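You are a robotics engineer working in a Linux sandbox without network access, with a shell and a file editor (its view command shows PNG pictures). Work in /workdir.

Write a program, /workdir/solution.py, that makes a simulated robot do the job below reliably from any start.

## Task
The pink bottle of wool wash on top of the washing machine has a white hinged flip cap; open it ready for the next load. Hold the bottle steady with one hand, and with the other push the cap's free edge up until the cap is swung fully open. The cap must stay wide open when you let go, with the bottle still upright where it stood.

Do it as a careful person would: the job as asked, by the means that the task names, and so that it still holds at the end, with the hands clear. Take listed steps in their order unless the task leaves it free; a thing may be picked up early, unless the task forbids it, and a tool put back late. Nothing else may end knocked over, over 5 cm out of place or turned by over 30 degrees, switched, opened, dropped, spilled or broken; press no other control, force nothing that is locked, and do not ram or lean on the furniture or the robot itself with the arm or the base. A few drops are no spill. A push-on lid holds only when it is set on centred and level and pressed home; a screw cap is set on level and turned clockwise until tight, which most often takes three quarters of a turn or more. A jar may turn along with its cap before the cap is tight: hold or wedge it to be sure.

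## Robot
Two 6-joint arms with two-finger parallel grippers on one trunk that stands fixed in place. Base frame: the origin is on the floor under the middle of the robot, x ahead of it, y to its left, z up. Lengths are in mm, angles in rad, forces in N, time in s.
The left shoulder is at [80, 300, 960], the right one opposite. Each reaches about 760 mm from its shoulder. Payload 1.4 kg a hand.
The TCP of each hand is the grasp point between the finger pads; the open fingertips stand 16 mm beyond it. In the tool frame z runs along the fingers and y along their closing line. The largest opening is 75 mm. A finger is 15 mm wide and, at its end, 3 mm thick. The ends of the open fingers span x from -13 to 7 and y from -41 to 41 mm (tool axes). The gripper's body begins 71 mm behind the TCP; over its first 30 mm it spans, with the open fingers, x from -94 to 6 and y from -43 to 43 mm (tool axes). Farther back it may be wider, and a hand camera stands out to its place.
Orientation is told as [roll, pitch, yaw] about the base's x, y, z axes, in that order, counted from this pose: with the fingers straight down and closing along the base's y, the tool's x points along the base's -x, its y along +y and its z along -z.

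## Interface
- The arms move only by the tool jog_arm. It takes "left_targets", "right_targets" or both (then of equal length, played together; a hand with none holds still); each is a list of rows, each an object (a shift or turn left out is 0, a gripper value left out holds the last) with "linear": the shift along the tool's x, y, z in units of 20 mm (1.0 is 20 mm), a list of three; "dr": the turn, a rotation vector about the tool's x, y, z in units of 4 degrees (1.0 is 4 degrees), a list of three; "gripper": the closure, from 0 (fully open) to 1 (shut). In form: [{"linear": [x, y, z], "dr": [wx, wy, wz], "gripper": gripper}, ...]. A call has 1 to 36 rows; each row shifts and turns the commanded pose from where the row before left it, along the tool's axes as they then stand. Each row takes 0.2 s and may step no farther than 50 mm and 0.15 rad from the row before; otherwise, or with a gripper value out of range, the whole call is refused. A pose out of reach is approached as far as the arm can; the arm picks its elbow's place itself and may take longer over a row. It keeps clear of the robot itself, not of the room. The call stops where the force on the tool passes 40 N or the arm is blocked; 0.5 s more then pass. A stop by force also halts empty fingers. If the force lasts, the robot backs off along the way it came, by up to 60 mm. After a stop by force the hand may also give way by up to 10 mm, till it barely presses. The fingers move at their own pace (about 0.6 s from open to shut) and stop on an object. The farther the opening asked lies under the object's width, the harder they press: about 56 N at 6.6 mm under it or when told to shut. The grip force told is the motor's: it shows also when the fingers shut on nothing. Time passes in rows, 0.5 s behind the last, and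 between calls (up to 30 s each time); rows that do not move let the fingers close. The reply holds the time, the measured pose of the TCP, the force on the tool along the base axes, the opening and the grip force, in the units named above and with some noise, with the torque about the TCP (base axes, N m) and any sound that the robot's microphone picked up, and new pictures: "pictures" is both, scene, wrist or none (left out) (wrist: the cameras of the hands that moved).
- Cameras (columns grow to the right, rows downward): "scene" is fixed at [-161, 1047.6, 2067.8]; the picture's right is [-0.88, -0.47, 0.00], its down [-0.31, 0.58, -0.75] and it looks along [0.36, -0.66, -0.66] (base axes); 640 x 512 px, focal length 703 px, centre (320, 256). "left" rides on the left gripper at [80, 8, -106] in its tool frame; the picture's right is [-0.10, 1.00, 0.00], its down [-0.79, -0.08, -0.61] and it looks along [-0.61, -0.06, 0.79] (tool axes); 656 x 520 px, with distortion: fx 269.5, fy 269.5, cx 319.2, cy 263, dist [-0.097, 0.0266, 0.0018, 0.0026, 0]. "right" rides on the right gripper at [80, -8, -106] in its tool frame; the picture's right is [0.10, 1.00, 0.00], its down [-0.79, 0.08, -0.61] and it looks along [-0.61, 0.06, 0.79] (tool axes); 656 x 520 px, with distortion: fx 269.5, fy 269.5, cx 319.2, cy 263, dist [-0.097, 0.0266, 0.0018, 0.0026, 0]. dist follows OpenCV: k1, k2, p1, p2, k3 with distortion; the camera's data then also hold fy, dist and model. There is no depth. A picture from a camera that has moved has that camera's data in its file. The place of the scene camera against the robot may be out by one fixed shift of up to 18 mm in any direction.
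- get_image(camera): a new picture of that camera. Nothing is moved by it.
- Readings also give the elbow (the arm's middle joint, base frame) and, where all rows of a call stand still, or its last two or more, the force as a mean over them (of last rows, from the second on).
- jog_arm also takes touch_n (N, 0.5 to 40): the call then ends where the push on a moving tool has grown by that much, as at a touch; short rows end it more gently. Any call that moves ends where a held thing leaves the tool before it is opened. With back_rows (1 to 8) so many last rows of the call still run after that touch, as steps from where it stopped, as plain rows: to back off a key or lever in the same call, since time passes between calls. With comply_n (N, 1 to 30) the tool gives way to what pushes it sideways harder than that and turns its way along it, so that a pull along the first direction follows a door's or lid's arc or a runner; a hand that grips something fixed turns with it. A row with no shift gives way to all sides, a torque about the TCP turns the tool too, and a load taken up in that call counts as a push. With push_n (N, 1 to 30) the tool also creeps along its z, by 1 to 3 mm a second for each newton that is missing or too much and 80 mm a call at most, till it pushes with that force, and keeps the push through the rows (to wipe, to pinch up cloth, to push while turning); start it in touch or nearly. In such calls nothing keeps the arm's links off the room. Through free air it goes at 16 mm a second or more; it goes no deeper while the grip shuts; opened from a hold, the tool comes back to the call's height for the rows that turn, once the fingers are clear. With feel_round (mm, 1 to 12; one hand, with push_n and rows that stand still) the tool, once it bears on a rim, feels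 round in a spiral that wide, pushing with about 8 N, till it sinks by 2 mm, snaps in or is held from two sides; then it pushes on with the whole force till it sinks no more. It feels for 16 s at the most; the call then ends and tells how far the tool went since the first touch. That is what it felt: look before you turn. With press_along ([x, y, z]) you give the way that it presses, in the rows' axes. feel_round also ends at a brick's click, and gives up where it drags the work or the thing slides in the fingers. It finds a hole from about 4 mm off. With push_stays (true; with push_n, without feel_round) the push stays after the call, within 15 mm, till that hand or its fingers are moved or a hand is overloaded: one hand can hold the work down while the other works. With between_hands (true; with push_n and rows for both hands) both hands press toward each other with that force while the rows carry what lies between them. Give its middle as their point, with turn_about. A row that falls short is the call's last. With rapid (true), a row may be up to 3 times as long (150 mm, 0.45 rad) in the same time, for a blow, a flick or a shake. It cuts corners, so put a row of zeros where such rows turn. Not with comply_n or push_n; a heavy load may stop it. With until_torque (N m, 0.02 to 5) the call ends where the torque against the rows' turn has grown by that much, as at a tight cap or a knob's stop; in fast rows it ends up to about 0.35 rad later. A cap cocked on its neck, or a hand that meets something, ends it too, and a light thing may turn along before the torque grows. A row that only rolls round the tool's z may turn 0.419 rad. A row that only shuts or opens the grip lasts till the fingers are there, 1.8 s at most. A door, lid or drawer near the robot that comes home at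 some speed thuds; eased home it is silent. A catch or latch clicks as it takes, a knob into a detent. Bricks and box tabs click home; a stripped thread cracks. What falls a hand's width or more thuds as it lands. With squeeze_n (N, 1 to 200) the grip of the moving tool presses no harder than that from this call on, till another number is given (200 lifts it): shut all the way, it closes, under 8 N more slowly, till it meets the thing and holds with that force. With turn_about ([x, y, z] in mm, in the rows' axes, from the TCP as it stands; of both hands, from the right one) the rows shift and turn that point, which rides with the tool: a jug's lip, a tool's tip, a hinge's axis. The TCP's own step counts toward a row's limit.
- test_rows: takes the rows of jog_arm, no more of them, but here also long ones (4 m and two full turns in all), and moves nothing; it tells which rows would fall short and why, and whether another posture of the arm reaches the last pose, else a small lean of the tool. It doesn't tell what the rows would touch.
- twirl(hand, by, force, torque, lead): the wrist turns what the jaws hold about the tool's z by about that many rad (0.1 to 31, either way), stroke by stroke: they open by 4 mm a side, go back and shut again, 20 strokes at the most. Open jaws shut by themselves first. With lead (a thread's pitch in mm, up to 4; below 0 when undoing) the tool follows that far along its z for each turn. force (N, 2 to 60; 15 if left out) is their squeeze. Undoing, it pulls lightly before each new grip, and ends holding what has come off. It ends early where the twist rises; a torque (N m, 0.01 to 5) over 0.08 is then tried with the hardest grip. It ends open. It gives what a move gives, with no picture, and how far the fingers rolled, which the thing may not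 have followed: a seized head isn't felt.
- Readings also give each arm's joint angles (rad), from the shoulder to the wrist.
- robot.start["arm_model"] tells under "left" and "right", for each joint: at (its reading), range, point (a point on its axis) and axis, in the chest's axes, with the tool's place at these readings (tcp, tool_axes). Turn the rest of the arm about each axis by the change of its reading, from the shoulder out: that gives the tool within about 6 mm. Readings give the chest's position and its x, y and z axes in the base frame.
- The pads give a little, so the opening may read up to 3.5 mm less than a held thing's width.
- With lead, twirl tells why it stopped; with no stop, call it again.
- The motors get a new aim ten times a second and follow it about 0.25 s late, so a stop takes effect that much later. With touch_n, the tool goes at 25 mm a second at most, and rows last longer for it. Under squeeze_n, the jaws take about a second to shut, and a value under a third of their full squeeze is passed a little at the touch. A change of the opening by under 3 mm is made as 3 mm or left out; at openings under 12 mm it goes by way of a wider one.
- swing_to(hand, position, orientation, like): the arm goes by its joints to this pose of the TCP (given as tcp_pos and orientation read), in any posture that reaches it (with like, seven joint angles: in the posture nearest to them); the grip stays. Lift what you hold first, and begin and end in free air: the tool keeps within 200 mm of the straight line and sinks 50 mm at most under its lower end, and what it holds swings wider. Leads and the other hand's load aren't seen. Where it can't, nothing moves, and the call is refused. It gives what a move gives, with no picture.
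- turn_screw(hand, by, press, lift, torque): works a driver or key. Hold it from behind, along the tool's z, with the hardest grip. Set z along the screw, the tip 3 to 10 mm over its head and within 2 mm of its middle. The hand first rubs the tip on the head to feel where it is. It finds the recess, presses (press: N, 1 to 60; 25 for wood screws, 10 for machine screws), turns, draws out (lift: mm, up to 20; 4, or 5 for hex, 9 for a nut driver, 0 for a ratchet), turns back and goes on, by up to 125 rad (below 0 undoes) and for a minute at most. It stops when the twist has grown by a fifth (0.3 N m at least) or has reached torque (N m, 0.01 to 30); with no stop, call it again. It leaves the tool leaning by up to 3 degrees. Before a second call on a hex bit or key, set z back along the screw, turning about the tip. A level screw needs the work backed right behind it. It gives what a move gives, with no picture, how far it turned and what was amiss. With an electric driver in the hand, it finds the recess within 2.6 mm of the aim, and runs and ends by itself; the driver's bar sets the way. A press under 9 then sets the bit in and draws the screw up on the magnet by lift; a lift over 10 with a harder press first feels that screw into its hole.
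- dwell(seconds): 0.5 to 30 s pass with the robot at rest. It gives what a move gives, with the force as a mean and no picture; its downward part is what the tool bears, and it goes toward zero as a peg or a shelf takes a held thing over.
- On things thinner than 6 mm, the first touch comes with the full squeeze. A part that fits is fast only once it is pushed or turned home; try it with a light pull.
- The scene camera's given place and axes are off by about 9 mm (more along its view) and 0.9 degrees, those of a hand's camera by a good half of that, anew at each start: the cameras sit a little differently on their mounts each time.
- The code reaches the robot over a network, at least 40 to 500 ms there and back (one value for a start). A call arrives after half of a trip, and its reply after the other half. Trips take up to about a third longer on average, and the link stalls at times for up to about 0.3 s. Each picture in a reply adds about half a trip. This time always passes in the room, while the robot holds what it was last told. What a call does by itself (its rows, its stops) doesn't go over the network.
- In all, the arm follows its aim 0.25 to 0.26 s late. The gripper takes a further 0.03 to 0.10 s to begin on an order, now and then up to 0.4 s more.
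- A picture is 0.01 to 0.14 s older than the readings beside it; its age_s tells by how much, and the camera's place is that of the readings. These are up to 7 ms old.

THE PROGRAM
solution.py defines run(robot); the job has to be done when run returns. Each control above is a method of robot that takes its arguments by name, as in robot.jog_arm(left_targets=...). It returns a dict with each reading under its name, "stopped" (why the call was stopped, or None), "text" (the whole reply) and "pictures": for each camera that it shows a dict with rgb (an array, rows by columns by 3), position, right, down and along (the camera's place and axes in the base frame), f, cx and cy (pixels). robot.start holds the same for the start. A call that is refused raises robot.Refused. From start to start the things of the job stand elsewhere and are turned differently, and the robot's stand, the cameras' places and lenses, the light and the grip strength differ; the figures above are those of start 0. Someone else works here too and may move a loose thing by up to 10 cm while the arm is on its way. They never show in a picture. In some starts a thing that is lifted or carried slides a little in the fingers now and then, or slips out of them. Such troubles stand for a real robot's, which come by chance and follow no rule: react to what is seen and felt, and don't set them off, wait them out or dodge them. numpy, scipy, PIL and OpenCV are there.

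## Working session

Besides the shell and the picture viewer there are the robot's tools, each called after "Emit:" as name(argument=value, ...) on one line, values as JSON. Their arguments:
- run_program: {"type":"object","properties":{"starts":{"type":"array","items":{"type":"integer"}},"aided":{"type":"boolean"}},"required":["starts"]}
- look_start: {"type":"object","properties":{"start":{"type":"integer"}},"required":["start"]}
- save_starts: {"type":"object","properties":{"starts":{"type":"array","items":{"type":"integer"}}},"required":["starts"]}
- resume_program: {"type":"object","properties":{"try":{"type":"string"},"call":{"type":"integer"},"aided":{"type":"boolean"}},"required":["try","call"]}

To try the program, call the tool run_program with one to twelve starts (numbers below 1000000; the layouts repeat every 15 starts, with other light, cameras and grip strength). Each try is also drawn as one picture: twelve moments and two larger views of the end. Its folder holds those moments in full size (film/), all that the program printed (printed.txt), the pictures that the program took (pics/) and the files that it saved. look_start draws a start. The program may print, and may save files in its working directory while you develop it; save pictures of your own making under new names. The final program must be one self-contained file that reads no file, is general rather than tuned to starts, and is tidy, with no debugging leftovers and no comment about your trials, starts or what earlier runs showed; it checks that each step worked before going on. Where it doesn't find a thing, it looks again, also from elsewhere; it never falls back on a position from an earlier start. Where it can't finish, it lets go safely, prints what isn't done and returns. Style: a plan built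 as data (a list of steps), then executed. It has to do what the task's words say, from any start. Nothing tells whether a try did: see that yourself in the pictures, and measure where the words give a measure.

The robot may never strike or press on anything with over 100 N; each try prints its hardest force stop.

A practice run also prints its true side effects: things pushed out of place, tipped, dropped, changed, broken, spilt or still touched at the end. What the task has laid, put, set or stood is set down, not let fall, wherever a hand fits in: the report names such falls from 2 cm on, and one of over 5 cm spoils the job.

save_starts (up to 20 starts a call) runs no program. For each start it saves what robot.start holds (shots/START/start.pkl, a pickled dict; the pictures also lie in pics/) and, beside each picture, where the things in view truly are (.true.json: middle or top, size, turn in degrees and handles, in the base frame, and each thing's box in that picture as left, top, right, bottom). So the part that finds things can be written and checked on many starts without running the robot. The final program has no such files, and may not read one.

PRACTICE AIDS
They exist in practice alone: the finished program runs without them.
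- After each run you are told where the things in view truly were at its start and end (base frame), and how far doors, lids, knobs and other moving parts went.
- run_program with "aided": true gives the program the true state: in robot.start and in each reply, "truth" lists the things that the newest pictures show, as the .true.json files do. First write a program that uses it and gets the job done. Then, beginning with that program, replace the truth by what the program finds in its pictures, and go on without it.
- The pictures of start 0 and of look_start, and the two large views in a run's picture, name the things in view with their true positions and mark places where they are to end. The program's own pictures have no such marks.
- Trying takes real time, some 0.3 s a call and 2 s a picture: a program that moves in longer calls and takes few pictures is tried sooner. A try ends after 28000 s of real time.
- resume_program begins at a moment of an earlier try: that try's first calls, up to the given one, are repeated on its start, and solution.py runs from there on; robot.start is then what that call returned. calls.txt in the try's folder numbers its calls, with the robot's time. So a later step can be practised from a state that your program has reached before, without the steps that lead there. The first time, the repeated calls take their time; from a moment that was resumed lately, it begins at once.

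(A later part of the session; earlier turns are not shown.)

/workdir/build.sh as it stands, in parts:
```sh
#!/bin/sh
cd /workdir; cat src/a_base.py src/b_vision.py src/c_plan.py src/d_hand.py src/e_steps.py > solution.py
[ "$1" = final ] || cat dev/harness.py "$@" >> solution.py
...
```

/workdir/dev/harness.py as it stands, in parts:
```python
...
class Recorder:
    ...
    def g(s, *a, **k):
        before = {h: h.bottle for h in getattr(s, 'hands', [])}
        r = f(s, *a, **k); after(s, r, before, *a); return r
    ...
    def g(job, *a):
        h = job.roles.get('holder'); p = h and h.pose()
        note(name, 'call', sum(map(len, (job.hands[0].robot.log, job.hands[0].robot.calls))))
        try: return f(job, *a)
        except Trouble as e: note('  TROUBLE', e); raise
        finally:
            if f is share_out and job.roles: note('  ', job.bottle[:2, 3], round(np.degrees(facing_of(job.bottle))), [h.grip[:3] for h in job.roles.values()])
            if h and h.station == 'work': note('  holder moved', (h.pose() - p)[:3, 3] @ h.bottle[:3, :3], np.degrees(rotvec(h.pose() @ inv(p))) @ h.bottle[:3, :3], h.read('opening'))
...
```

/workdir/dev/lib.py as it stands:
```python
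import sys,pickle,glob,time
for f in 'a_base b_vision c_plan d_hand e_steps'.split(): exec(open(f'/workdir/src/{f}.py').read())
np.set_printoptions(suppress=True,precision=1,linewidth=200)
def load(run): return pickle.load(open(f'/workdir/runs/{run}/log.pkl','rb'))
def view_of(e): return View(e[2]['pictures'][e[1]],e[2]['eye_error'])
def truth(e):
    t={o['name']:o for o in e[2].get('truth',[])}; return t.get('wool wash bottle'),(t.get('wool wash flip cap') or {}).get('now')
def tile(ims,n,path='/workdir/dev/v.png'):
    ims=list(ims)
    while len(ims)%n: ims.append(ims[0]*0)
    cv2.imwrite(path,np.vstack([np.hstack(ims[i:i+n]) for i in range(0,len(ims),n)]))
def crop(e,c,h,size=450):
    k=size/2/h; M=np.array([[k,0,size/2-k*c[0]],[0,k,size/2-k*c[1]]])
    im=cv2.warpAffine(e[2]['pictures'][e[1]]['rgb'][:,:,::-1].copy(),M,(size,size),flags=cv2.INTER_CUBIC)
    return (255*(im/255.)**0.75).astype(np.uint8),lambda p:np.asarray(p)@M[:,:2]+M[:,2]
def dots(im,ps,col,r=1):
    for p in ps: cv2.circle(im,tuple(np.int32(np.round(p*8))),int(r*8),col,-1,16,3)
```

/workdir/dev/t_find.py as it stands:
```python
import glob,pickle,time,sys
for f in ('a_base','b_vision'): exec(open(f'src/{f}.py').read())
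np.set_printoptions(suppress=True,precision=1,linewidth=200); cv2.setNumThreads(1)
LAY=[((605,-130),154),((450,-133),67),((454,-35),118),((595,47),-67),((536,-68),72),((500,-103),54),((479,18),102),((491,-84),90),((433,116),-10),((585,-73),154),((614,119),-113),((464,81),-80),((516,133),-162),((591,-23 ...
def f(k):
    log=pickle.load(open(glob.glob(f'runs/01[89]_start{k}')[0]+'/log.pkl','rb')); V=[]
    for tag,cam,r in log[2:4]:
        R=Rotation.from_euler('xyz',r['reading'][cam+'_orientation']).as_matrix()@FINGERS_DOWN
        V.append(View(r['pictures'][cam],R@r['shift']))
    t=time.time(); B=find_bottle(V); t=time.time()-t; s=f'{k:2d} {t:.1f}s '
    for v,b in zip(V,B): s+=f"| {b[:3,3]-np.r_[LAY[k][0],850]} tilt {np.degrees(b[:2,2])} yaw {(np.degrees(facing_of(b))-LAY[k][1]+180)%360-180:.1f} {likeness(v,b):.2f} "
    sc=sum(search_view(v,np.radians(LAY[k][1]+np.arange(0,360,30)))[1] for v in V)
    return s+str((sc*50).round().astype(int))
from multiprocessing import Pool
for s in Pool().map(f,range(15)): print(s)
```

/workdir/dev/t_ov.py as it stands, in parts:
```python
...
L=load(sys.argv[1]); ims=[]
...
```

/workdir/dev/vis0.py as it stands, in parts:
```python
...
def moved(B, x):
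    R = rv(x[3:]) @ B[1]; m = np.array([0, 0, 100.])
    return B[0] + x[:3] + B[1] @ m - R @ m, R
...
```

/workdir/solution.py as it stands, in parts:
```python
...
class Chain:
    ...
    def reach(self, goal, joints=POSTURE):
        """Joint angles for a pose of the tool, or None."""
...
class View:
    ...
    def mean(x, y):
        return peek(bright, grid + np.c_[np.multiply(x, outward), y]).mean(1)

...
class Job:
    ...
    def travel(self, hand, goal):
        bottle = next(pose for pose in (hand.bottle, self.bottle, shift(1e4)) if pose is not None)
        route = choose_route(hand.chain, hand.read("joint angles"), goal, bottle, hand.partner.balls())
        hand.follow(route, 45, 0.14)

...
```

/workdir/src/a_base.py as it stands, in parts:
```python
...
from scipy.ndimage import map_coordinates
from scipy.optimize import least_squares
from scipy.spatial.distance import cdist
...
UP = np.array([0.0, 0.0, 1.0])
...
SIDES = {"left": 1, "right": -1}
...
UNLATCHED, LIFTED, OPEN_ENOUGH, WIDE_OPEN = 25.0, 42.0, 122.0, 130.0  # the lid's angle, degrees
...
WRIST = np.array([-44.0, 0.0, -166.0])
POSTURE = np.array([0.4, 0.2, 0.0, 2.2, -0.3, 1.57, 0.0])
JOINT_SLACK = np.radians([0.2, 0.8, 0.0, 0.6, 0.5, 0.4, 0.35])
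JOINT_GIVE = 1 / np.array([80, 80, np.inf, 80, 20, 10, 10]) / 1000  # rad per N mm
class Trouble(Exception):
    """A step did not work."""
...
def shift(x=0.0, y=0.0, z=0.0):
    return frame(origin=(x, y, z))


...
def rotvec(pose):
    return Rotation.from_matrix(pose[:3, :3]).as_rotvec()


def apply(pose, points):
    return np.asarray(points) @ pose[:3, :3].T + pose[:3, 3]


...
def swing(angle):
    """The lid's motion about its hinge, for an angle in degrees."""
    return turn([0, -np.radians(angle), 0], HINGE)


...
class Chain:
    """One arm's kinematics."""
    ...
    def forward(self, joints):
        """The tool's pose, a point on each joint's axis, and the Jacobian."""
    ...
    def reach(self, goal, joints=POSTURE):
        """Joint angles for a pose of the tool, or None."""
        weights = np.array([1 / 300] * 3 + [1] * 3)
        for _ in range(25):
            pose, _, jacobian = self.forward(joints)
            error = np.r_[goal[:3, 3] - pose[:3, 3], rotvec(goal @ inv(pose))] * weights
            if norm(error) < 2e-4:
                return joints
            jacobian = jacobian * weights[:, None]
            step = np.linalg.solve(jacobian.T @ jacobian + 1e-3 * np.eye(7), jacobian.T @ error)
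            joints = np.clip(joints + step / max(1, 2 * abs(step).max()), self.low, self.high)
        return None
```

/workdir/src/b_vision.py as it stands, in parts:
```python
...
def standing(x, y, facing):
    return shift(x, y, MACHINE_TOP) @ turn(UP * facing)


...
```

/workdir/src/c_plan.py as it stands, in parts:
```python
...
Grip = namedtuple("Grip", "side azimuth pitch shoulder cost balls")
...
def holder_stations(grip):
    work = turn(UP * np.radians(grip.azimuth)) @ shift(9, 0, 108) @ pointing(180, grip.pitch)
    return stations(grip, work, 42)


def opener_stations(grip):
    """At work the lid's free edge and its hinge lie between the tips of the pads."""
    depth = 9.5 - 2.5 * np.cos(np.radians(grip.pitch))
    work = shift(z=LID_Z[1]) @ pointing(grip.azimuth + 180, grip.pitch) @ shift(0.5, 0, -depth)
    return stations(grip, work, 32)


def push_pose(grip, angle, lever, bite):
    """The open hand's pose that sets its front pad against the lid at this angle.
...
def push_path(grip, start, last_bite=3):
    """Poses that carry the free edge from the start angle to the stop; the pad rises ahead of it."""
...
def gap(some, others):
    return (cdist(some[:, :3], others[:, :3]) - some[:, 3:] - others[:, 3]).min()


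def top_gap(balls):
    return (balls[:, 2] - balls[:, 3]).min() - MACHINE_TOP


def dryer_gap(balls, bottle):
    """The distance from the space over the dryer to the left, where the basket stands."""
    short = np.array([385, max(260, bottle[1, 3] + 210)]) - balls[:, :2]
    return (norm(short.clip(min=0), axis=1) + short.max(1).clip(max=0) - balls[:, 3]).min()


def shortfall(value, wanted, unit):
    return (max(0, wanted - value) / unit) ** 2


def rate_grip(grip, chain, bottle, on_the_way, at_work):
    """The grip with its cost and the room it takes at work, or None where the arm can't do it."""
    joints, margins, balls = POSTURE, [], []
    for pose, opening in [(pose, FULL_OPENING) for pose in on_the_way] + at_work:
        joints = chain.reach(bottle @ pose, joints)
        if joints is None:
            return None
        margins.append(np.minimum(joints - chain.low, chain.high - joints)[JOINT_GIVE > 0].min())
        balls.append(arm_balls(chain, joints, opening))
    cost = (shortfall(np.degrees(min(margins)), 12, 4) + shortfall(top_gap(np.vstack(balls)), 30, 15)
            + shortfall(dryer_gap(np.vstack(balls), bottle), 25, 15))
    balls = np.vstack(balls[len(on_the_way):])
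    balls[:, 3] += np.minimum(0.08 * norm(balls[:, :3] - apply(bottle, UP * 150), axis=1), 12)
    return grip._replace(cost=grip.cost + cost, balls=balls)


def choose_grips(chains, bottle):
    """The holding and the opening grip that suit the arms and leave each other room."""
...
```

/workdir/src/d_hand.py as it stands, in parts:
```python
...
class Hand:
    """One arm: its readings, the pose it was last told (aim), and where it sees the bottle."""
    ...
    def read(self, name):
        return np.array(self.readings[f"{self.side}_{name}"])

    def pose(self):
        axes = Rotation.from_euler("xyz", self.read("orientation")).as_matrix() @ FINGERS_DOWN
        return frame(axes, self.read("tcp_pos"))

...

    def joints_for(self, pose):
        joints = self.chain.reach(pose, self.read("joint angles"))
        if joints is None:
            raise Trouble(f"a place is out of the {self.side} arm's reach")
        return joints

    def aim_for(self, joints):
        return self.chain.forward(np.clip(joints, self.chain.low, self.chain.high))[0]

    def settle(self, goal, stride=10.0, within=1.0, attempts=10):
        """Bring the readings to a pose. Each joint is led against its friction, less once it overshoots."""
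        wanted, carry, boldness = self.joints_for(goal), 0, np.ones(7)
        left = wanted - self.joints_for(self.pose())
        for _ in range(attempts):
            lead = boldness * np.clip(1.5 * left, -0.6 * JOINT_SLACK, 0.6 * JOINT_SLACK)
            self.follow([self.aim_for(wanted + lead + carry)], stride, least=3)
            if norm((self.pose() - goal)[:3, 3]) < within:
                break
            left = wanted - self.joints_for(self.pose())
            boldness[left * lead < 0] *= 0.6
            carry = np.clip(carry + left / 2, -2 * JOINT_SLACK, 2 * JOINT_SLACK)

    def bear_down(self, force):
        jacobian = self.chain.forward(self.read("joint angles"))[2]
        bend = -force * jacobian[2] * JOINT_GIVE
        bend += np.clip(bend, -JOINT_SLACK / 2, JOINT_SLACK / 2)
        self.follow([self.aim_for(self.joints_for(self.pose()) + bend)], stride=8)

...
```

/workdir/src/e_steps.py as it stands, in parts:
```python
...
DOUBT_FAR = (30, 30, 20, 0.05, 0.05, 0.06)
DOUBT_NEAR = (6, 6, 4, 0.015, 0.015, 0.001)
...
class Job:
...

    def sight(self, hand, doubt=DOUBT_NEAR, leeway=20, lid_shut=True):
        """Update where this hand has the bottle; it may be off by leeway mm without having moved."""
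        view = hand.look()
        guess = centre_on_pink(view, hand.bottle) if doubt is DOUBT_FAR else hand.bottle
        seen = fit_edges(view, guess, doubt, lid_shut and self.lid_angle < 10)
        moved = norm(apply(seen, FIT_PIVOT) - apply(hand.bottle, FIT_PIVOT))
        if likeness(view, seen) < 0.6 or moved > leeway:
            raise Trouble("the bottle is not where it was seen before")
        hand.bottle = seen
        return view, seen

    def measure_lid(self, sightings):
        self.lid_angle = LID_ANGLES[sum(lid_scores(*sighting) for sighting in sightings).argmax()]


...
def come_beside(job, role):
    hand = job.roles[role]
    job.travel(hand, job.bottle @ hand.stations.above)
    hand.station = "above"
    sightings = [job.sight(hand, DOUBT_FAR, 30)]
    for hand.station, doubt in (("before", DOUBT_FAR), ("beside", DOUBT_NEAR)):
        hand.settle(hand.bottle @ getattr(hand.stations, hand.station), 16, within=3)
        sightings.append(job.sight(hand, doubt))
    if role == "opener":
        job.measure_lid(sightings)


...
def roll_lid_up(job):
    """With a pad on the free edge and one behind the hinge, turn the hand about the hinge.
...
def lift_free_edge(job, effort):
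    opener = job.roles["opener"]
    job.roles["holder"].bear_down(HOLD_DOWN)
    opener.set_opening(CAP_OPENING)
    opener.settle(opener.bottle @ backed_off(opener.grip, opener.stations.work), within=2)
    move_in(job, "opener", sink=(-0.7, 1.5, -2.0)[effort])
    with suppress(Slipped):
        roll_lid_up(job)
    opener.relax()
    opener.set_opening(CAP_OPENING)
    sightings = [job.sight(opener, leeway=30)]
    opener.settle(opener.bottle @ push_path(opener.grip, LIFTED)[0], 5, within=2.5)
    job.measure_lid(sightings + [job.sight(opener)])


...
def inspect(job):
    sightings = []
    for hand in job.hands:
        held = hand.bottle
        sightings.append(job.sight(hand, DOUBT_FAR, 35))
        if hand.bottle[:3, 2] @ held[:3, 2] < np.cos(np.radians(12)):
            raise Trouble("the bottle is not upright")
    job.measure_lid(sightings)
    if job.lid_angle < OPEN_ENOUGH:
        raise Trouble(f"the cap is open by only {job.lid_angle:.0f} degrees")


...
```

```bash
cd /workdir && cat dev/t_ov.py; cat dev/mock.py
```

```text
exec(open('/workdir/dev/lib.py').read())
L=load(sys.argv[1]); ims=[]
for i in map(int,sys.argv[2:]):
    e=L[i]; v=view_of(e); B=e[2]['seen']; im,T=crop(e,(320,160),165,600)
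    pts,px,n,pe=visible_edges(v,B,True); off,good=find_edges(v,px,n,pe,4)
    dots(im,T(px),(0,255,0)); dots(im,T(px+n*off[:,None])[good],(0,0,255)); cv2.putText(im,f'{i} yaw {np.degrees(facing_of(B)):.1f}',(5,20),0,.6,(0,255,255),2); ims.append(im)
tile(ims,3)
# dry run of the control flow with ideal arms and faked vision; argv: layout[:sight number that fails]
exec(open('/workdir/dev/lib.py').read())
import io,contextlib,traceback
LAY=[(605,-130,154),(450,-133,67),(454,-35,118),(595,47,-67),(536,-68,72),(500,-103,54),(479,18,102),(491,-84,90),(433,116,-10),(585,-73,154),(614,119,-113),(464,81,-80),(516,133,-162),(591,-23,118),(470,22,112)]
class Mock:
    class Refused(Exception): pass
    def __init__(s,B,fail):
        s.start=pickle.load(open('/workdir/shots/0/start.pkl','rb')); s.r=dict(s.start); s.B=B; s.fail=fail; s.n=0; s.lid=0; s.calls=0; s.worst=99; s.unreach=0
        s.h={d:Hand(None,d,s.r) for d in SIDES}
    def jog_arm(s,**k):
        s.calls+=1
        for d,h in s.h.items():
            rows=k.get(d+'_targets',[]); assert len(rows)<=36
            for row in rows:
                l,w=np.multiply(row.get('linear',[0]*3),20),np.radians(np.multiply(row.get('dr',[0]*3),4)); assert norm(l)<=50 and norm(w)<=.15
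                h.aim=h.aim@shift(*l)@turn(w); q=h.chain.reach(h.aim,h.read('joint angles'))
                if q is None: s.unreach+=1; continue
                s.r[d+'_joint angles']=q; s.r[d+'_tcp_pos']=h.aim[:3,3]; s.r[d+'_orientation']=Rotation.from_matrix(h.aim[:3,:3]@FINGERS_DOWN).as_euler('xyz'); p=apply(inv(s.B),h.aim[:3,3])
                if 'gripper' in row:
                    assert 0<=row['gripper']<=1
                    s.r[d+'_opening']=max(75*(1-row['gripper']),31.3 if p[2]>140 else 55)
                    if s.r[d+'_opening']<32: s.lid=42
                if s.lid and s.r[d+'_opening']<47 and p[0]<-45: s.lid=130
                s.worst=min(s.worst,gap(s.h['left'].balls(),s.h['right'].balls()))
        return dict(s.r,stopped=None)
def fake_look(h): return h.robot
def fake_fit(m,*a,**k): m.n+=1; return m.B
Hand.look=fake_look; Hand.place_camera=lambda h,v:setattr(h,'eye_error',UP*0); fit_edges=fake_fit; centre_on_pink=lambda m,g:g
find_bottle=lambda vs:[v.B for v in vs]; likeness=lambda m,B:0 if m.n in m.fail else 1; lid_scores=lambda m,B:1-abs(LID_ANGLES-m.lid)/130
def f(a):
    l,*fail=a.split(':'); x,y,t=LAY[int(l)] if l.isdigit() else eval(l); m=Mock(standing(x,y,np.radians(t)),list(map(int,fail))); b=io.StringIO()
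    with contextlib.redirect_stdout(b):
        try: run(m)
        except Exception: print(traceback.format_exc()[-500:])
    return f"{a} calls {m.calls} sights {m.n} gap {m.worst:.0f} unreach {m.unreach} home {[int(norm((h.aim-h.home)[:3,3])) for h in m.h.values()]} "+b.getvalue().replace('The cap is wide open and the bottle stands upright.','OK').replace('\n',' ').replace(': the bottle is not where it was seen before','')
from multiprocessing import Pool
for s in Pool().imap(f,sys.argv[1:]): print(s)
```

```bash
cd /workdir && cat dev/lib.py && cat > dev/t_calls.py <<'E'
# usage: t_calls.py RUN LOGIDX_A LOGIDX_B REF : calls between two looks, in the frame of sighting REF
exec(open('/workdir/dev/lib.py').read())
np.set_printoptions(suppress=True,precision=1,linewidth=200)
run_=sys.argv[1]; a,b,ref=map(int,sys.argv[2:5]); L=load(run_); C=pickle.load(open(f'/workdir/runs/{run_}/calls.pkl','rb')); S=pickle.load(open(f'/workdir/runs/{run_}/start.pkl','rb'))
side=L[a][1]; B=L[ref][2]['seen']; n=lambda i:int(L[i][0][1:])-i-1
for name,k,r in C[n(a)-1:n(b)]:
    h=Hand(None,side,dict(S,**r)); T=inv(B)@h.pose(); q=h.read('joint angles')
    print(len(k.get(side+'_targets',[])),T[:3,3],np.degrees(rotvec(T@inv(inv(B)@L[ref][2]['tool']))),'marg',np.degrees(np.minimum(q-h.chain.low,h.chain.high-q))[JOINT_GIVE>0].astype(int),'F',(h.read('ft_force')@B[:3,:3]).astype(int),h.read('opening'),[x for x in r if 'reach' in x])
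E
python dev/t_calls.py 035_start118 27 29 17; python dev/t_calls.py 035_start117 27 29 17;  python dev/t_ov.py 035_start118 27 28 29
```

```text
import sys,pickle,glob,time
for f in 'a_base b_vision c_plan d_hand e_steps'.split(): exec(open(f'/workdir/src/{f}.py').read())
np.set_printoptions(suppress=True,precision=1,linewidth=200)
def load(run): return pickle.load(open(f'/workdir/runs/{run}/log.pkl','rb'))
def view_of(e): return View(e[2]['pictures'][e[1]],e[2]['eye_error'])
def truth(e):
    t={o['name']:o for o in e[2].get('truth',[])}; return t.get('wool wash bottle'),(t.get('wool wash flip cap') or {}).get('now')
def tile(ims,n,path='/workdir/dev/v.png'):
    ims=list(ims)
    while len(ims)%n: ims.append(ims[0]*0)
    cv2.imwrite(path,np.vstack([np.hstack(ims[i:i+n]) for i in range(0,len(ims),n)]))
def crop(e,c,h,size=450):
    k=size/2/h; M=np.array([[k,0,size/2-k*c[0]],[0,k,size/2-k*c[1]]])
    im=cv2.warpAffine(e[2]['pictures'][e[1]]['rgb'][:,:,::-1].copy(),M,(size,size),flags=cv2.INTER_CUBIC)
    return (255*(im/255.)**0.75).astype(np.uint8),lambda p:np.asarray(p)@M[:,:2]+M[:,2]
def dots(im,ps,col,r=1):
    for p in ps: cv2.circle(im,tuple(np.int32(np.round(p*8))),int(r*8),col,-1,16,3)
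3 [-18.7   3.8 165.8] [ -0.8 -41.3  -1.1] marg [157  68  70  56  20  85] F [0 3 0] 30.4 []
2 [-20.    3.4 166. ] [ -0.9 -41.2  -1.4] marg [157  68  70  56  20  86] F [0 0 0] 30.4 []
2 [-19.9   3.5 166. ] [ -0.9 -41.2  -1.4] marg [157  68  70  56  20  86] F [-1 -3  0] 46.4 []
7 [-10.1   1.7 170. ] [ 0.9 -0.2  0.8] marg [156  61  26  35  42  84] F [ 2  8 -3] 46.4 []
3 [-10.4   0.1 166.7] [ 1.  -0.1  0.5] marg [156  61  26  36  42  84] F [-2 -7  3] 46.6 []
3 [-10.4  -0.7 167.2] [0.7 0.1 0.7] marg [156  62  26  36  42  84] F [-2 -8  1] 46.6 []
3 [-11.5  -0.8 181.2] [-0.5  1.   0.4] marg [156  60  20  32  42  83] F [ 3  9 -1] 46.6 []
3 [ -9.2  -2.8 168.7] [-0.2  0.2  1. ] marg [156  62  26  37  42  83] F [-1 -7  2] 46.4 []
3 [-11.3  -1.7 165.2] [0.2 0.7 0.4] marg [156  63  29  39  42  83] F [ 3  4 -1] 46.4 []
3 [-12.8   0.3 175.8] [-0.1  0.9  0.1] marg [156  62  26  36  43  83] F [ 2  6 -1] 46.4 []
3 [-11.2   1.1 175. ] [0.5 0.6 0.5] marg [156  61  23  34  42  83] F [ 3  6 -1] 46.6 []
3 [-11.5   0.9 175.2] [0.4 0.6 0.5] marg [156  61  23  34  42  83] F [1 0 1] 46.6 []
3 [-11.1  -0.6 167.6] [0.4 0.  0.8] marg [156  62  26  36  42  83] F [ 0 -5  2] 46.6 []
3 [-12.9  -7.4 162.7] [ -1.  -39.5   0.4] marg [151  97  86  64  34 116] F [ 5  0 -4] 31.0 []
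2 [-12.2  -6.4 162.4] [ -1.1 -39.3   0.3] marg [151  97  86  64  34 116] F [-1  0  0] 31.0 []
2 [-12.3  -6.5 162.3] [ -1.1 -39.3   0.4] marg [151  97  86  64  34 116] F [0 0 0] 46.0 []
6 [ -8.8  -8.8 163.9] [ 0.6  0.4 -0.2] marg [155  93  56  69  45 101] F [-4  2  0] 46.0 []
3 [ -9.8 -10.1 163.5] [0.6 0.6 0.1] marg [154  93  55  69  45 101] F [-1  1  0] 46.0 []
```

View /workdir/dev/v.png

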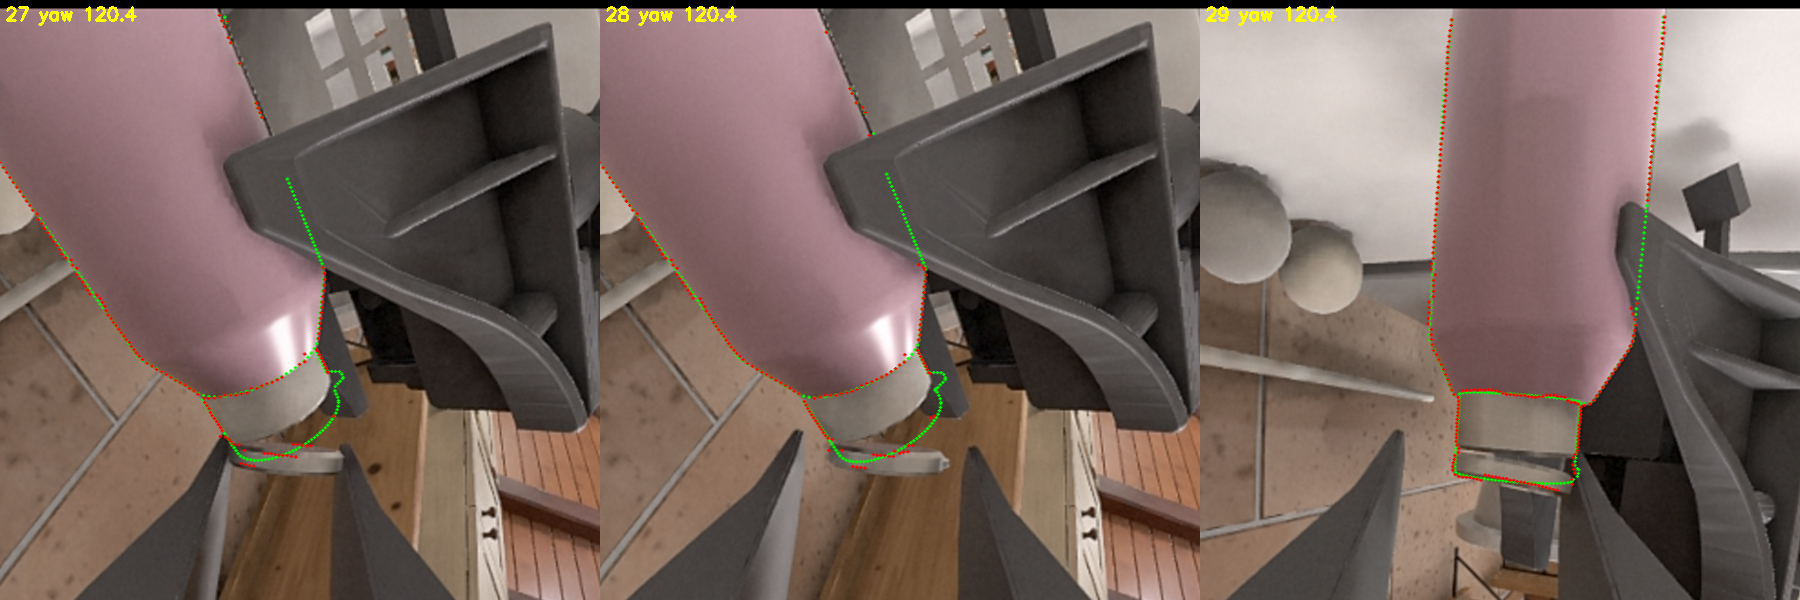

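```bash
cd /workdir && cat > dev/t_settle.py <<'E'
# replay runs, collect every settle's error sequence -> dev/settles.pkl
import sys,pickle,runpy,os,glob,io,contextlib,numpy as np
from multiprocessing import Pool
def f(run):
    os.chdir('/tmp'); G=runpy.run_path(run+'/solution.py'); G=G['Job'].travel.__globals__
    calls=pickle.load(open(run+'/calls.pkl','rb')); log=pickle.load(open(run+'/log.pkl','rb'))
    class Replay:
        start=pickle.load(open(run+'/start.pkl','rb')); Refused=KeyError
        def get_image(s,**k): return log.pop(0)[2]
        def __getattr__(s,n): return lambda **k: calls.pop(0)[2]
    H=G['Hand']; out=[]; cur=[]; s0,f0=H.settle,H.follow
    def settle(h,goal,*a,**k):
        cur.append(dict(run=os.path.basename(run),side=h.side,goal=goal,by=sys._getframe(1).f_code.co_name,q0=h.read('joint angles'),p0=h.pose(),a0=h.aim,seq=[]))
        try: s0(h,goal,*a,**k)
        finally: out.append(cur.pop())
    def follow(h,*a,**k):
        f0(h,*a,**k)
        if cur:
            q=h.read('joint angles'); cur[0]['seq'].append(dict(pose=h.pose(),q=h.chain.reach(h.pose(),q),qa=h.chain.reach(h.aim,q),qw=h.chain.reach(cur[0]['goal'],q)))
    H.settle,H.follow=settle,follow
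    with contextlib.redirect_stdout(io.StringIO()): G['_run'](G['Recorder'](Replay()))
    return out
R=sorted(sum((glob.glob('/workdir/runs/'+a) for a in sys.argv[1:]),[]))
pickle.dump(sum(Pool().map(f,R,1),[]),open('/workdir/dev/settles.pkl','wb'))
E
time python dev/t_settle.py '034*' '035*' && cat > dev/t_settle2.py <<'E'
import pickle,numpy as np,collections
from numpy.linalg import norm
np.set_printoptions(suppress=True,precision=1,linewidth=200)
S=[s for s in pickle.load(open('/workdir/dev/settles.pkl','rb')) if s['seq']]
for s in S: s['e']=np.array([norm((x['pose']-s['goal'])[:3,3]) for x in s['seq']])
for key in('by','run'):
    D=collections.defaultdict(list)
    for s in S: D[s[key]].append(s)
    for k,v in D.items(): print(k,len(v),'n %.1f'%np.mean([len(s['e']) for s in v]),'first',np.percentile([s['e'][0] for s in v],[50,100]),'max later',np.percentile([s['e'][1:].max(initial=0) for s in v],[50,90,100]),'end',np.percentile([s['e'][-1] for s in v],[50,90,100]))
for s in S:
    if s['e'][1:].max(initial=0)>7: print(s['run'],s['by'],s['e'])
E
python dev/t_settle2.py
```

```text
come_beside 64 n 1.3 first [ 1.8 13.7] max later [0. 2. 7.] end [1.5 2.8 3. ]
move_in 61 n 4.4 first [2.  7.4] max later [2.  5.7 8. ] end [0.8 1.  8. ]
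lift_free_edge 31 n 2.2 first [2.1 5.8] max later [ 0.5  3.7 11.2] end [1.6 2.  4.7]
push_wide_open 150 n 2.1 first [2.8 6.6] max later [1.7 3.8 9.8] end [1.6 2.8 5.2]
leave_cap 17 n 1.1 first [2.8 6.2] max later [0.  0.3 3.2] end [2.7 3.3 3.9]
draw_back 64 n 1.5 first [3.  8.8] max later [0.  3.8 6. ] end [2.1 3.4 3.9]
034_start10 25 n 2.5 first [2.8 8.8] max later [1.4 3.5 6.6] end [1.6 3.  3.9]
034_start2 25 n 2.2 first [2.1 5.3] max later [0.  3.6 9.8] end [1.5 2.8 5. ]
034_start3 24 n 3.0 first [3.5 7.7] max later [2.3 5.2 7.9] end [2.1 3.7 4.1]
034_start6 24 n 1.7 first [2.4 5.1] max later [0.  2.5 3.2] end [1.6 2.5 3.2]
034_start8 23 n 1.5 first [1.9 6.3] max later [0.  2.4 4.6] end [1.2 2.9 4.1]
034_start9 25 n 2.0 first [2.4 8.3] max later [0.  3.1 7. ] end [1.6 2.8 3.6]
035_start105 25 n 2.6 first [3.1 7.1] max later [2.2 4.7 8. ] end [1.6 2.4 8. ]
035_start106 25 n 2.1 first [2.1 5.2] max later [0.9 2.4 4.7] end [1.1 2.  2.9]
035_start109 27 n 1.9 first [1.9 5. ] max later [0.  2.6 6.3] end [1.6 2.7 3.1]
035_start110 25 n 2.6 first [2.5 6.9] max later [1.1 3.3 7. ] end [1.3 2.  2.8]
035_start112 25 n 2.0 first [2.5 4.9] max later [0.6 2.7 3.6] end [1.3 2.5 3. ]
035_start116 25 n 1.7 first [1.8 4.3] max later [0.  2.  2.3] end [1.4 2.2 2.8]
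035_start117 25 n 2.0 first [3.1 8. ] max later [1.2 4.  6.2] end [1.5 2.9 3.1]
035_start118 40 n 2.6 first [ 2.7 13.7] max later [ 1.7  4.9 11.2] end [1.9 3.4 4.7]
035_start119 24 n 2.3 first [2.2 7.8] max later [1.8 4.  5.2] end [1.7 3.2 5.2]
034_start2 push_wide_open [4.3 9.8 4.9]
034_start3 move_in [3.1 2.1 7.9 2.8 3.3 2.9 2.6 2.6 2.  0.7]
034_start9 push_wide_open [5.  7.  1.8]
035_start105 move_in [3.3 2.3 7.2 4.1 4.9 4.3 4.8 2.1 1.1 8. ]
035_start110 move_in [2.  2.5 3.3 3.  2.5 2.3 2.8 7.  4.1 1.3]
035_start118 lift_free_edge [ 5.8  5.9  5.3 11.2  5.3  6.1  6.1  6.5  6.4  4.7]
real	3m7.158s
user	5m56.720s
sys	0m4.965s
```

```bash
cd /workdir && cat >> dev/t_settle2.py <<'E'
print()
J=[0,1,3,4]
for s in S:
    if s['e'][1:].max(initial=0)>7.5 and len(s['e'])>5:
        print(s['run'],s['by'])
        for x,e in zip(s['seq'],s['e']): print('  aim',np.degrees(x['qa']-x['qw'])[J].round(2).tolist(),'got',np.degrees(x['q']-x['qw'])[J].round(2).tolist(),'%.1f'%e)
E
python dev/t_settle2.py | sed -n '/^$/,$p'
```

```text
034_start3 move_in
  aim [0.12, 0.5, -0.41, -0.25] got [-0.18, -0.42, 0.4, -0.36] 3.1
  aim [0.21, 0.68, -0.52, 0.33] got [-0.1, 0.4, -1.14, 0.86] 2.1
  aim [0.26, -0.3, 0.63, -0.4] got [-0.05, 0.29, 1.05, -0.89] 7.9
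  aim [0.24, -0.4, -0.27, 0.24] got [-0.04, 0.18, 0.23, -0.27] 2.8
  aim [0.24, -0.38, -0.38, 0.37] got [-0.04, 0.38, -0.15, 0.18] 3.3
  aim [0.27, -0.7, -0.14, 0.18] got [0.02, 0.2, 0.18, -0.15] 2.9
  aim [0.18, -0.69, -0.31, 0.31] got [0.0, 0.08, 0.37, -0.3] 2.6
  aim [0.2, -0.63, -0.51, 0.47] got [-0.0, 0.16, 0.19, -0.11] 2.6
  aim [0.2, -0.78, -0.58, 0.5] got [-0.03, 0.12, 0.12, 0.02] 2.0
  aim [0.23, -0.82, -0.61, 0.46] got [-0.01, -0.03, -0.03, -0.16] 0.7
035_start105 move_in
  aim [0.12, 0.5, -0.41, 0.32] got [-0.01, -0.84, 0.97, -0.22] 3.3
  aim [0.02, 0.9, -0.85, 0.42] got [-0.06, 0.59, -1.36, 0.39] 2.3
  aim [0.13, -0.14, 0.36, -0.24] got [-0.01, 0.64, -0.11, 0.29] 7.2
  aim [0.06, -0.5, 0.36, -0.45] got [0.0, 0.5, -0.48, 0.69] 4.1
  aim [0.04, -0.77, 0.77, -0.8] got [-0.06, 0.22, 0.79, -1.18] 4.9
  aim [0.1, -0.76, -0.01, 0.09] got [-0.02, 0.27, 0.43, -0.7] 4.3
  aim [0.09, -0.92, -0.28, 0.48] got [-0.07, 0.1, 0.89, -0.98] 4.8
  aim [0.14, -0.81, -0.68, 0.94] got [-0.0, -0.38, 1.2, -0.81] 2.1
  aim [0.11, -0.38, -1.27, 1.07] got [-0.01, -0.17, 0.21, 0.48] 1.1
  aim [0.12, -0.38, -1.26, 0.64] got [-0.05, -0.2, -0.99, 0.53] 8.0
035_start118 lift_free_edge
  aim [0.12, 0.42, -0.24, 0.23] got [0.06, -0.07, 0.0, 1.12] 5.8
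  aim [-0.08, 0.0, 0.23, -0.82] got [0.14, -0.13, 0.84, 0.23] 5.9
  aim [-0.17, 0.15, -0.36, -0.97] got [0.16, 0.02, 0.56, 0.18] 5.3
  aim [-0.25, -0.06, -0.62, -1.07] got [0.22, 1.37, -5.11, 3.37] 11.2
  aim [-0.36, -1.0, 1.32, -1.2] got [0.27, -0.18, 1.04, -0.87] 5.3
  aim [-0.47, -0.63, 0.85, -0.59] got [0.24, -1.3, 3.64, -2.07] 6.1
  aim [-0.47, 0.12, -0.98, 0.46] got [0.09, -0.93, 0.51, 0.3] 6.1
  aim [-0.47, 0.59, -1.13, 0.14] got [0.16, 0.59, -2.54, 2.58] 6.5
  aim [-0.47, -0.02, 0.28, -1.11] got [0.12, 0.49, -2.32, 2.35] 6.4
  aim [-0.47, -0.29, 1.27, -1.09] got [0.05, -0.33, 1.27, -0.34] 4.7
```

```bash
cd /workdir && cat dev/t_plan2.py; cat > dev/t_reach.py <<'E'
exec(open('/workdir/dev/lib.py').read())
LAY=[(605,-130,154),(450,-133,67),(454,-35,118),(595,47,-67),(536,-68,72),(500,-103,54),(479,18,102),(491,-84,90),(433,116,-10),(585,-73,154),(614,119,-113),(464,81,-80),(516,133,-162),(591,-23,118),(470,22,112)]
S=pickle.load(open('/workdir/shots/0/start.pkl','rb')); CH={s:Chain(S['arm_model'][s],S['chest position']) for s in SIDES}
c=CH['right']; print(np.degrees(c.low),np.degrees(c.high))
for e in range(-10,70,10):
    q=POSTURE.copy(); q[3]=c.low[3]+np.radians(e); P=c.forward(q)[1]; print(e,round(norm(P[4]-P[1])),end=' | ')
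print()
def f(l):
    x,y,t=LAY[l]; B=standing(x,y,np.radians(t)); h,o=choose_grips(CH,B); out=[]
    for g,poses in((h,list(holder_stations(h))),(o,list(opener_stations(o))+[swing(42)@opener_stations(o).work]+push_path(o,42)[::3])):
        c=CH[g.side]; q=POSTURE; r=[]
        for p in poses:
            q2=c.reach(B@p,q)
            if q2 is None: r.append(None); continue
            q=q2; r.append(int(np.degrees(q[3]-c.low[3])))
        out.append((g[:3],round(g.cost,1),r))
    return l,out,round(gap(h.balls,o.balls))
from multiprocessing import Pool
for r in Pool().imap(f,range(15)): print(*r)
E
python dev/t_reach.py
```

```text
exec(open('dev/t_find.py').read().split('def f(k)')[0]); exec(open('src/c_plan.py').read())
st=pickle.load(open('shots/0/start.pkl','rb'))
chains={s:Chain(st['arm_model'][s],st['chest position']) for s in SIDES}
HOME={s:shift(280,g*250,1040)@pointing(0,85) for s,g in SIDES.items()}
def f(a):
    xy,tab=a; B=standing(*xy,np.radians(tab)); t=time.time()
    try: h,o=choose_grips(chains,B)
    except Trouble as e: return f'{xy} {tab} {e}'
    s=f'{xy} {tab} {time.time()-t:.0f}s H {h.side} {h.azimuth} {h.pitch} c{h.cost:.1f} O {o.azimuth} {o.pitch} c{o.cost:.1f} gap {gap(h.balls,o.balls):.0f} dry {dryer_gap(np.vstack([h.balls,o.balls]),B)+12:.0f}'
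    try:
        ch,co=chains[h.side],chains[o.side]
        r1=choose_route(ch,ch.reach(HOME[h.side]),B@holder_stations(h).above,B,arm_balls(co,co.reach(HOME[o.side]),75))
        r2=choose_route(co,co.reach(HOME[o.side]),B@opener_stations(o).above,B,arm_balls(ch,ch.reach(B@holder_stations(h).beside),75))
        s+=f' route {len(r1)} {len(r2)}'
    except Trouble as e: s+=str(e)
    return s
from multiprocessing import Pool
if len(sys.argv)>1:
    g=np.random.default_rng(int(sys.argv[2])); LAY=[((int(g.uniform(420,630)),int(g.uniform(-140,140))),int(g.uniform(-180,180))) for _ in range(int(sys.argv[1]))]
for s in Pool().map(f,LAY): print(s)
[-148.  -88.    0.    2.  -88.    2. -118.] [173. 118.   0. 175.  88. 178. 118.]
-10 507 | 0 514 | 10 516 | 20 515 | 30 510 | 40 501 | 50 488 | 60 471 | 
0 [(('left', 300, 7), np.float64(1.1), [55, 58, 49, 32]), (('right', 100, 5), np.float64(0.2), [72, 86, 81, 79, 72, 74, 65, 57])] 2
1 [(('left', 0, 7), np.float64(1.9), [65, 80, 59, 60]), (('right', 120, 65), 1.4, [110, 88, 67, 70, 114, 67, 67, 72])] 4
2 [(('left', 340, 7), np.float64(1.3), [90, 117, 118, 114]), (('right', 100, 65), 0.2, [102, 76, 48, 50, 61, 44, 38, 39])] 4
3 [(('right', 340, 7), np.float64(1.3), [52, 67, 51, 45]), (('left', 230, 41), np.float64(2.6), [75, 69, 57, 53, 103, 49, 50, 58])] 0
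4 [(('left', 10, 7), np.float64(3.1), [60, 80, 67, 64]), (('right', 130, 53), 2.6, [92, 74, 55, 54, 105, 49, 49, 56])] 3
5 [(('left', 20, 7), np.float64(1.4), [60, 77, 59, 58]), (('right', 130, 53), 2.6, [100, 85, 70, 70, 122, 68, 69, 75])] 0
6 [(('left', 10, 7), np.float64(3.4), [94, 124, 127, 122]), (('right', 130, 53), 2.6, [92, 74, 55, 54, 93, 47, 43, 47])] 3
7 [(('left', 350, 7), np.float64(1.3), [69, 89, 80, 78]), (('right', 110, 65), 0.6, [101, 74, 44, 46, 86, 40, 38, 44])] 4
8 [(('right', 290, 13), 0.2, [77, 96, 89, 86]), (('left', 110, 41), np.float64(0.7), [105, 96, 84, 86, 133, 86, 88, 93])] 5
9 [(('left', 310, 7), np.float64(1.2), [61, 84, 83, 74]), (('right', 100, 5), 0.2, [74, 91, 89, 86, 79, 82, 74, 67])] 2
10 [(('right', 20, 7), np.float64(1.3), [54, 55, 43, 21]), (('left', 270, 41), np.float64(1.9), [78, 72, 62, 58, 56, 54, 49, 48])] 0
11 [(('right', 0, 7), np.float64(1.3), [77, 97, 90, 88]), (('left', 240, 65), 1.4, [105, 80, 55, 57, 102, 53, 52, 58])] 4
12 [(('right', 90, 7), np.float64(0.9), [50, 64, 36, 34]), (('left', 290, 29), np.float64(1.6), [98, 103, 100, 99, 46, 95, 89, 84])] 1
13 [(('left', 0, 7), np.float64(1.5), [64, 97, 99, 90]), (('right', 130, 29), 2.6, [68, 68, 56, 52, 75, 44, 32, 27])] 1
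14 [(('left', 10, 7), np.float64(1.3), [97, 130, 136, 130]), (('right', 130, 53), 2.6, [92, 73, 53, 52, 84, 45, 37, 40])] 3
```

```bash
cd /workdir && mkdir -p dev/v1 && cp src/* dev/v1/ && python - <<'E'
def sub(f,a,b):
    s=open(f).read(); assert s.count(a)==1,(f,a,s.count(a)); open(f,'w').write(s.replace(a,b))
A,C,D,E='src/a_base.py','src/c_plan.py','src/d_hand.py','src/e_steps.py'
sub(A,'''def apply(pose, points):''','''def difference(goal, pose):
    return np.r_[goal[:3, 3] - pose[:3, 3], rotvec(goal @ inv(pose))]


def apply(pose, points):''')
sub(A,'''            error = np.r_[goal[:3, 3] - pose[:3, 3], rotvec(goal @ inv(pose))] * weights
''','''            error = difference(goal, pose) * weights
''')
sub(A,'''        return None
''','''        return None

    def nearest(self, goal, joints, spare=0.0):
        """Joint angles, spare rad above their lower limits; the tool leans rather than falls short."""
        limits, weights = (self.low + spare, self.high + 1e-6), [1, 1, 1, 50, 50, 25]
        return least_squares(lambda angles: difference(goal, self.forward(angles)[0]) * weights,
                             np.clip(joints, *limits), bounds=limits, max_nfev=30, xtol=1e-5).x
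''')
sub(A,'''JOINT_SLACK =''','''JOINT_SPARE = np.radians([2, 2, 0, 32, 2, 2, 2])
JOINT_SLACK =''')
sub(D,'''    def joints_for(self, pose):
        joints = self.chain.reach(pose, self.read("joint angles"))
        if joints is None:
            raise Trouble(f"a place is out of the {self.side} arm's reach")
        return joints
''','''    def joints(self):
        """The angles at which the arm's model has the tool where it is read."""
        return self.chain.nearest(self.pose(), self.read("joint angles"))
''')
sub(D,'''        wanted, carry, boldness = self.joints_for(goal), 0, np.ones(7)
        left = wanted - self.joints_for(self.pose())
        for _ in range(attempts):
''','''        wanted = self.chain.nearest(goal, self.read("joint angles"), JOINT_SPARE)
        if norm(difference(goal, self.aim_for(wanted))[3:]) > np.radians(15):
            raise Trouble(f"a place is out of the {self.side} arm's reach")
        left, carry, boldness = wanted - self.joints(), 0, np.ones(7)
        for attempt in range(attempts):
''')
sub(D,'''< within:
                break
            left = wanted - self.joints_for(self.pose())
''','''< within + 0.08 * attempt:
                break
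            left = wanted - self.joints()
''')
sub(D,"self.joints_for(self.pose()) + bend","self.joints() + bend")
sub(C,'''    joints, margins, balls = POSTURE, [], []
''','''    joints, postures, balls = POSTURE, [], []
''')
sub(C,'''        margins.append(np.minimum(joints - chain.low, chain.high - joints)[JOINT_GIVE > 0].min())
''','''        postures.append(joints)
''')
sub(C,'''    cost = (shortfall(np.degrees(min(margins)), 12, 4) + shortfall(top_gap(np.vstack(balls)), 30, 15)
            + shortfall(dryer_gap(np.vstack(balls), bottle), 25, 15))
''','''    margins = np.degrees(np.minimum(postures - chain.low, chain.high - postures).min(0))
    cost = (shortfall(margins[JOINT_GIVE > 0].min(), 12, 4) + shortfall(margins[ELBOW], 50, 18)
            + shortfall(top_gap(np.vstack(balls)), 30, 15)
            + shortfall(dryer_gap(np.vstack(balls), bottle), 25, 15))
''')
sub(A,'''POSTURE =''','''ELBOW = 3
POSTURE =''')
sub(E,'''def sight(self, hand, doubt=DOUBT_NEAR, leeway=20, lid_shut=True):
        """Update where this hand has the bottle; it may be off by leeway mm without having moved."""''','''def sight(self, hand, doubt=DOUBT_NEAR, lid_shut=True):
        """Update where this hand has the bottle."""''')
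sub(E,"< 0.6 or moved > leeway:","< 0.7 or moved > 20 + doubt[0]:")
sub(E,"job.sight(hand, DOUBT_FAR, 30)","job.sight(hand, DOUBT_FAR)")
sub(E,'''    with suppress(Slipped):
        roll_lid_up(job)
''','''    upright = opener.bottle
    with suppress(Slipped):
        roll_lid_up(job)
''')
sub(E,'''    sightings = [job.sight(opener, leeway=30)]
    opener.settle(opener.bottle @ push_path(opener.grip, LIFTED)[0], 5, within=2.5)
    job.measure_lid(sightings + [job.sight(opener)])
''','''    sightings = [job.sight(opener, lid_shut=False)]
    opener.bottle = upright  # a sighting holds only for the posture it was made in
    opener.settle(upright @ push_pose(opener.grip, LIFTED, 24, -12), 5, within=4, attempts=2)
    job.measure_lid(sightings + [job.sight(opener, lid_shut=False)])
''')
sub(E,'''        held = hand.bottle
        sightings.append(job.sight(hand, DOUBT_FAR, 35))
        if hand.bottle[:3, 2] @ held[:3, 2] < np.cos(np.radians(12)):
''','''        sightings.append(job.sight(hand, DOUBT_FAR))
        if hand.bottle[:3, 2] @ UP < np.cos(np.radians(15)):
''')
E
python dev/t_reach.py | tail -15; cat > dev/t_near.py <<'E'
exec(open('/workdir/dev/lib.py').read())
S=pickle.load(open('/workdir/shots/0/start.pkl','rb')); CH={s:Chain(S['arm_model'][s],S['chest position']) for s in SIDES}
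for (x,y,t),side,az,p,kind in [((605,-130,154),'left',300,7,0),((614,119,-113),'right',20,7,0),((516,133,-162),'right',90,7,0),((591,-23,118),'right',130,29,1)]:
    B=standing(x,y,np.radians(t)); c=CH[side]; g=Grip(side,az,p,apply(inv(B),c.points[0]),0,None); P=B@(push_path(g,42)[-1] if kind else holder_stations(g).work)
    q0=c.reach(B@(opener_stations if kind else holder_stations)(g).beside); d=P[:3,3]-c.points[1]; d/=norm(d)
    for k in(-20,0,10,25,40):
        G=shift(*d*k)@P; t0=time.time(); q=c.nearest(G,q0,JOINT_SPARE); e=difference(G,c.forward(q)[0]); print(side,az,k,'%.2fs'%(time.time()-t0),round(norm(e[:3]),2),np.degrees(e[3:]),round(np.degrees(q[3])))
E
python dev/t_near.py
```

```text
0 [(('left', 310, 7), np.float64(1.2), [60, 68, 66, 53]), (('right', 100, 5), np.float64(0.2), [72, 86, 81, 79, 72, 74, 65, 57])] 2
1 [(('left', 0, 7), np.float64(1.9), [65, 80, 59, 60]), (('right', 120, 65), 1.4, [110, 88, 67, 70, 114, 67, 67, 72])] 4
2 [(('left', 340, 7), np.float64(1.3), [90, 117, 118, 114]), (('right', 100, 65), np.float64(0.4), [102, 76, 48, 50, 61, 44, 38, 39])] 4
3 [(('right', 340, 7), np.float64(1.3), [52, 67, 51, 45]), (('left', 230, 41), np.float64(2.6), [75, 69, 57, 53, 103, 49, 50, 58])] 0
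4 [(('left', 10, 7), np.float64(3.1), [60, 80, 67, 64]), (('right', 130, 53), 2.6, [92, 74, 55, 54, 105, 49, 49, 56])] 3
5 [(('left', 20, 7), np.float64(1.4), [60, 77, 59, 58]), (('right', 130, 53), 2.6, [100, 85, 70, 70, 122, 68, 69, 75])] 0
6 [(('left', 10, 7), np.float64(3.4), [94, 124, 127, 122]), (('right', 130, 53), 2.6, [92, 74, 55, 54, 93, 47, 43, 47])] 3
7 [(('left', 350, 7), np.float64(1.3), [69, 89, 80, 78]), (('right', 110, 65), np.float64(0.7), [101, 74, 44, 46, 86, 40, 38, 44])] 4
8 [(('right', 290, 7), np.float64(1.0), [77, 100, 96, 92]), (('left', 110, 53), np.float64(0.7), [105, 88, 71, 75, 127, 74, 77, 83])] 7
9 [(('left', 310, 7), np.float64(1.2), [61, 84, 83, 74]), (('right', 100, 5), 0.2, [74, 91, 89, 86, 79, 82, 74, 67])] 2
10 [(('right', 10, 7), np.float64(1.3), [59, 66, 63, 49]), (('left', 260, 41), np.float64(4.0), [77, 70, 59, 56, 58, 50, 42, 40])] 0
11 [(('right', 0, 7), np.float64(1.3), [77, 97, 90, 88]), (('left', 240, 65), 1.4, [105, 80, 55, 57, 102, 53, 52, 58])] 4
12 [(('right', 90, 7), np.float64(1.7), [50, 64, 36, 34]), (('left', 290, 29), np.float64(1.6), [98, 103, 100, 99, 46, 95, 89, 84])] 1
13 [(('left', 0, 7), np.float64(1.5), [64, 97, 99, 90]), (('right', 120, 29), np.float64(1.4), [70, 74, 68, 64, 79, 58, 51, 49])] -1
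14 [(('left', 10, 7), np.float64(1.8), [97, 130, 136, 130]), (('right', 130, 53), np.float64(2.7), [92, 73, 53, 52, 84, 45, 37, 40])] 3
left 300 -20 0.09s 0.76 [-3.2  1.1 -1.9] 51
left 300 0 0.08s 2.93 [-3.5  4.9 -6.4] 50
left 300 10 0.09s 4.39 [-3.6  6.8 -8.7] 50
left 300 25 0.08s 8.09 [ -3.6   9.6 -11.9] 49
left 300 40 0.09s 13.85 [ -3.6  12.1 -14.6] 49
right 20 -20 0.08s 0.67 [3.2 1.  1.6] 46
right 20 0 0.09s 3.42 [3.8 4.9 6. ] 45
right 20 10 0.09s 5.01 [3.9 6.9 8.2] 45
right 20 25 0.10s 8.6 [ 4.1  9.7 11.4] 44
right 20 40 0.08s 14.03 [ 4.1 12.3 14.3] 44
right 90 -20 0.08s 0.3 [ 2.9  0.1 -0.2] 40
right 90 0 0.08s 1.95 [3.1 5.4 2.1] 39
right 90 10 0.08s 2.96 [3.4 7.7 3.5] 39
right 90 25 0.08s 4.24 [ 3.8 11.   6. ] 38
right 90 40 0.08s 5.45 [ 4.  14.5  8.7] 38
right 130 -20 0.08s 0.42 [1.  2.1 4.9] 58
right 130 0 0.08s 1.43 [0.5 6.2 5.6] 57
right 130 10 0.08s 2.41 [0.5 8.5 5.8] 57
right 130 25 0.08s 4.34 [ 0.4 11.7  6.3] 56
right 130 40 0.09s 6.72 [ 0.4 14.9  6.9] 56
```

```bash
cd /workdir && python - <<'E'
s=open('src/a_base.py').read()
a=s.index("        limits, weights = (self.low + spare")
s=s[:a]+'''        low, high, weights = self.low + spare, self.high + 1e-9, np.array([1, 1, 1, 20, 20, 10])
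        joints = np.clip(joints, low, high)
        for _ in range(20):
            pose, _, jacobian = self.forward(joints)
            limits = np.clip([low - joints, high - joints], -0.2, 0.2)
            step = lsq_linear(np.vstack([jacobian * weights[:, None], 3 * np.eye(7)]),
                              np.r_[difference(goal, pose) * weights, np.zeros(7)], limits, "bvls").x
            joints = joints + step
            if norm(step) < 1e-4:
                break
        return joints

'''
s=s.replace("import least_squares","import least_squares, lsq_linear")
open('src/a_base.py','w').write(s)
E
python dev/t_near.py
```

```text
left 300 -20 0.01s 0.0 [-0. -0.  0.] 51
left 300 0 0.01s 0.0 [ 0.  0. -0.] 34
left 300 10 0.00s 0.04 [ 0.5  0.4 -3.2] 34
left 300 25 0.00s 0.12 [ 1.4  1.1 -8.6] 34
left 300 40 0.01s 0.24 [  2.3   2.1 -14.6] 34
right 20 -20 0.01s 0.0 [ 0. -0. -0.] 46
right 20 0 0.00s 0.02 [-0.3  0.2  2. ] 34
right 20 10 0.00s 0.07 [-0.9  0.6  5.3] 34
right 20 25 0.00s 0.15 [-1.6  1.4 10.7] 34
right 20 40 0.01s 0.27 [-2.5  2.4 16.8] 34
right 90 -20 0.02s 0.0 [ 0.1  0.  -0.2] 50
right 90 0 0.01s 0.0 [ 0.   0.  -0.1] 36
right 90 10 0.01s 0.01 [-0.3  0.   1.2] 34
right 90 25 0.01s 0.03 [-0.9  0.1  4. ] 34
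right 90 40 0.01s 0.08 [-1.5  0.4  7.7] 34
right 130 -20 0.01s 0.0 [-0.  0.  0.] 47
right 130 0 0.01s 0.01 [-0.2  0.3  0.9] 34
right 130 10 0.00s 0.04 [-0.8  1.1  3.1] 34
right 130 25 0.01s 0.09 [-1.7  2.4  6.4] 34
right 130 40 0.01s 0.16 [-2.8  4.   9.7] 34
```

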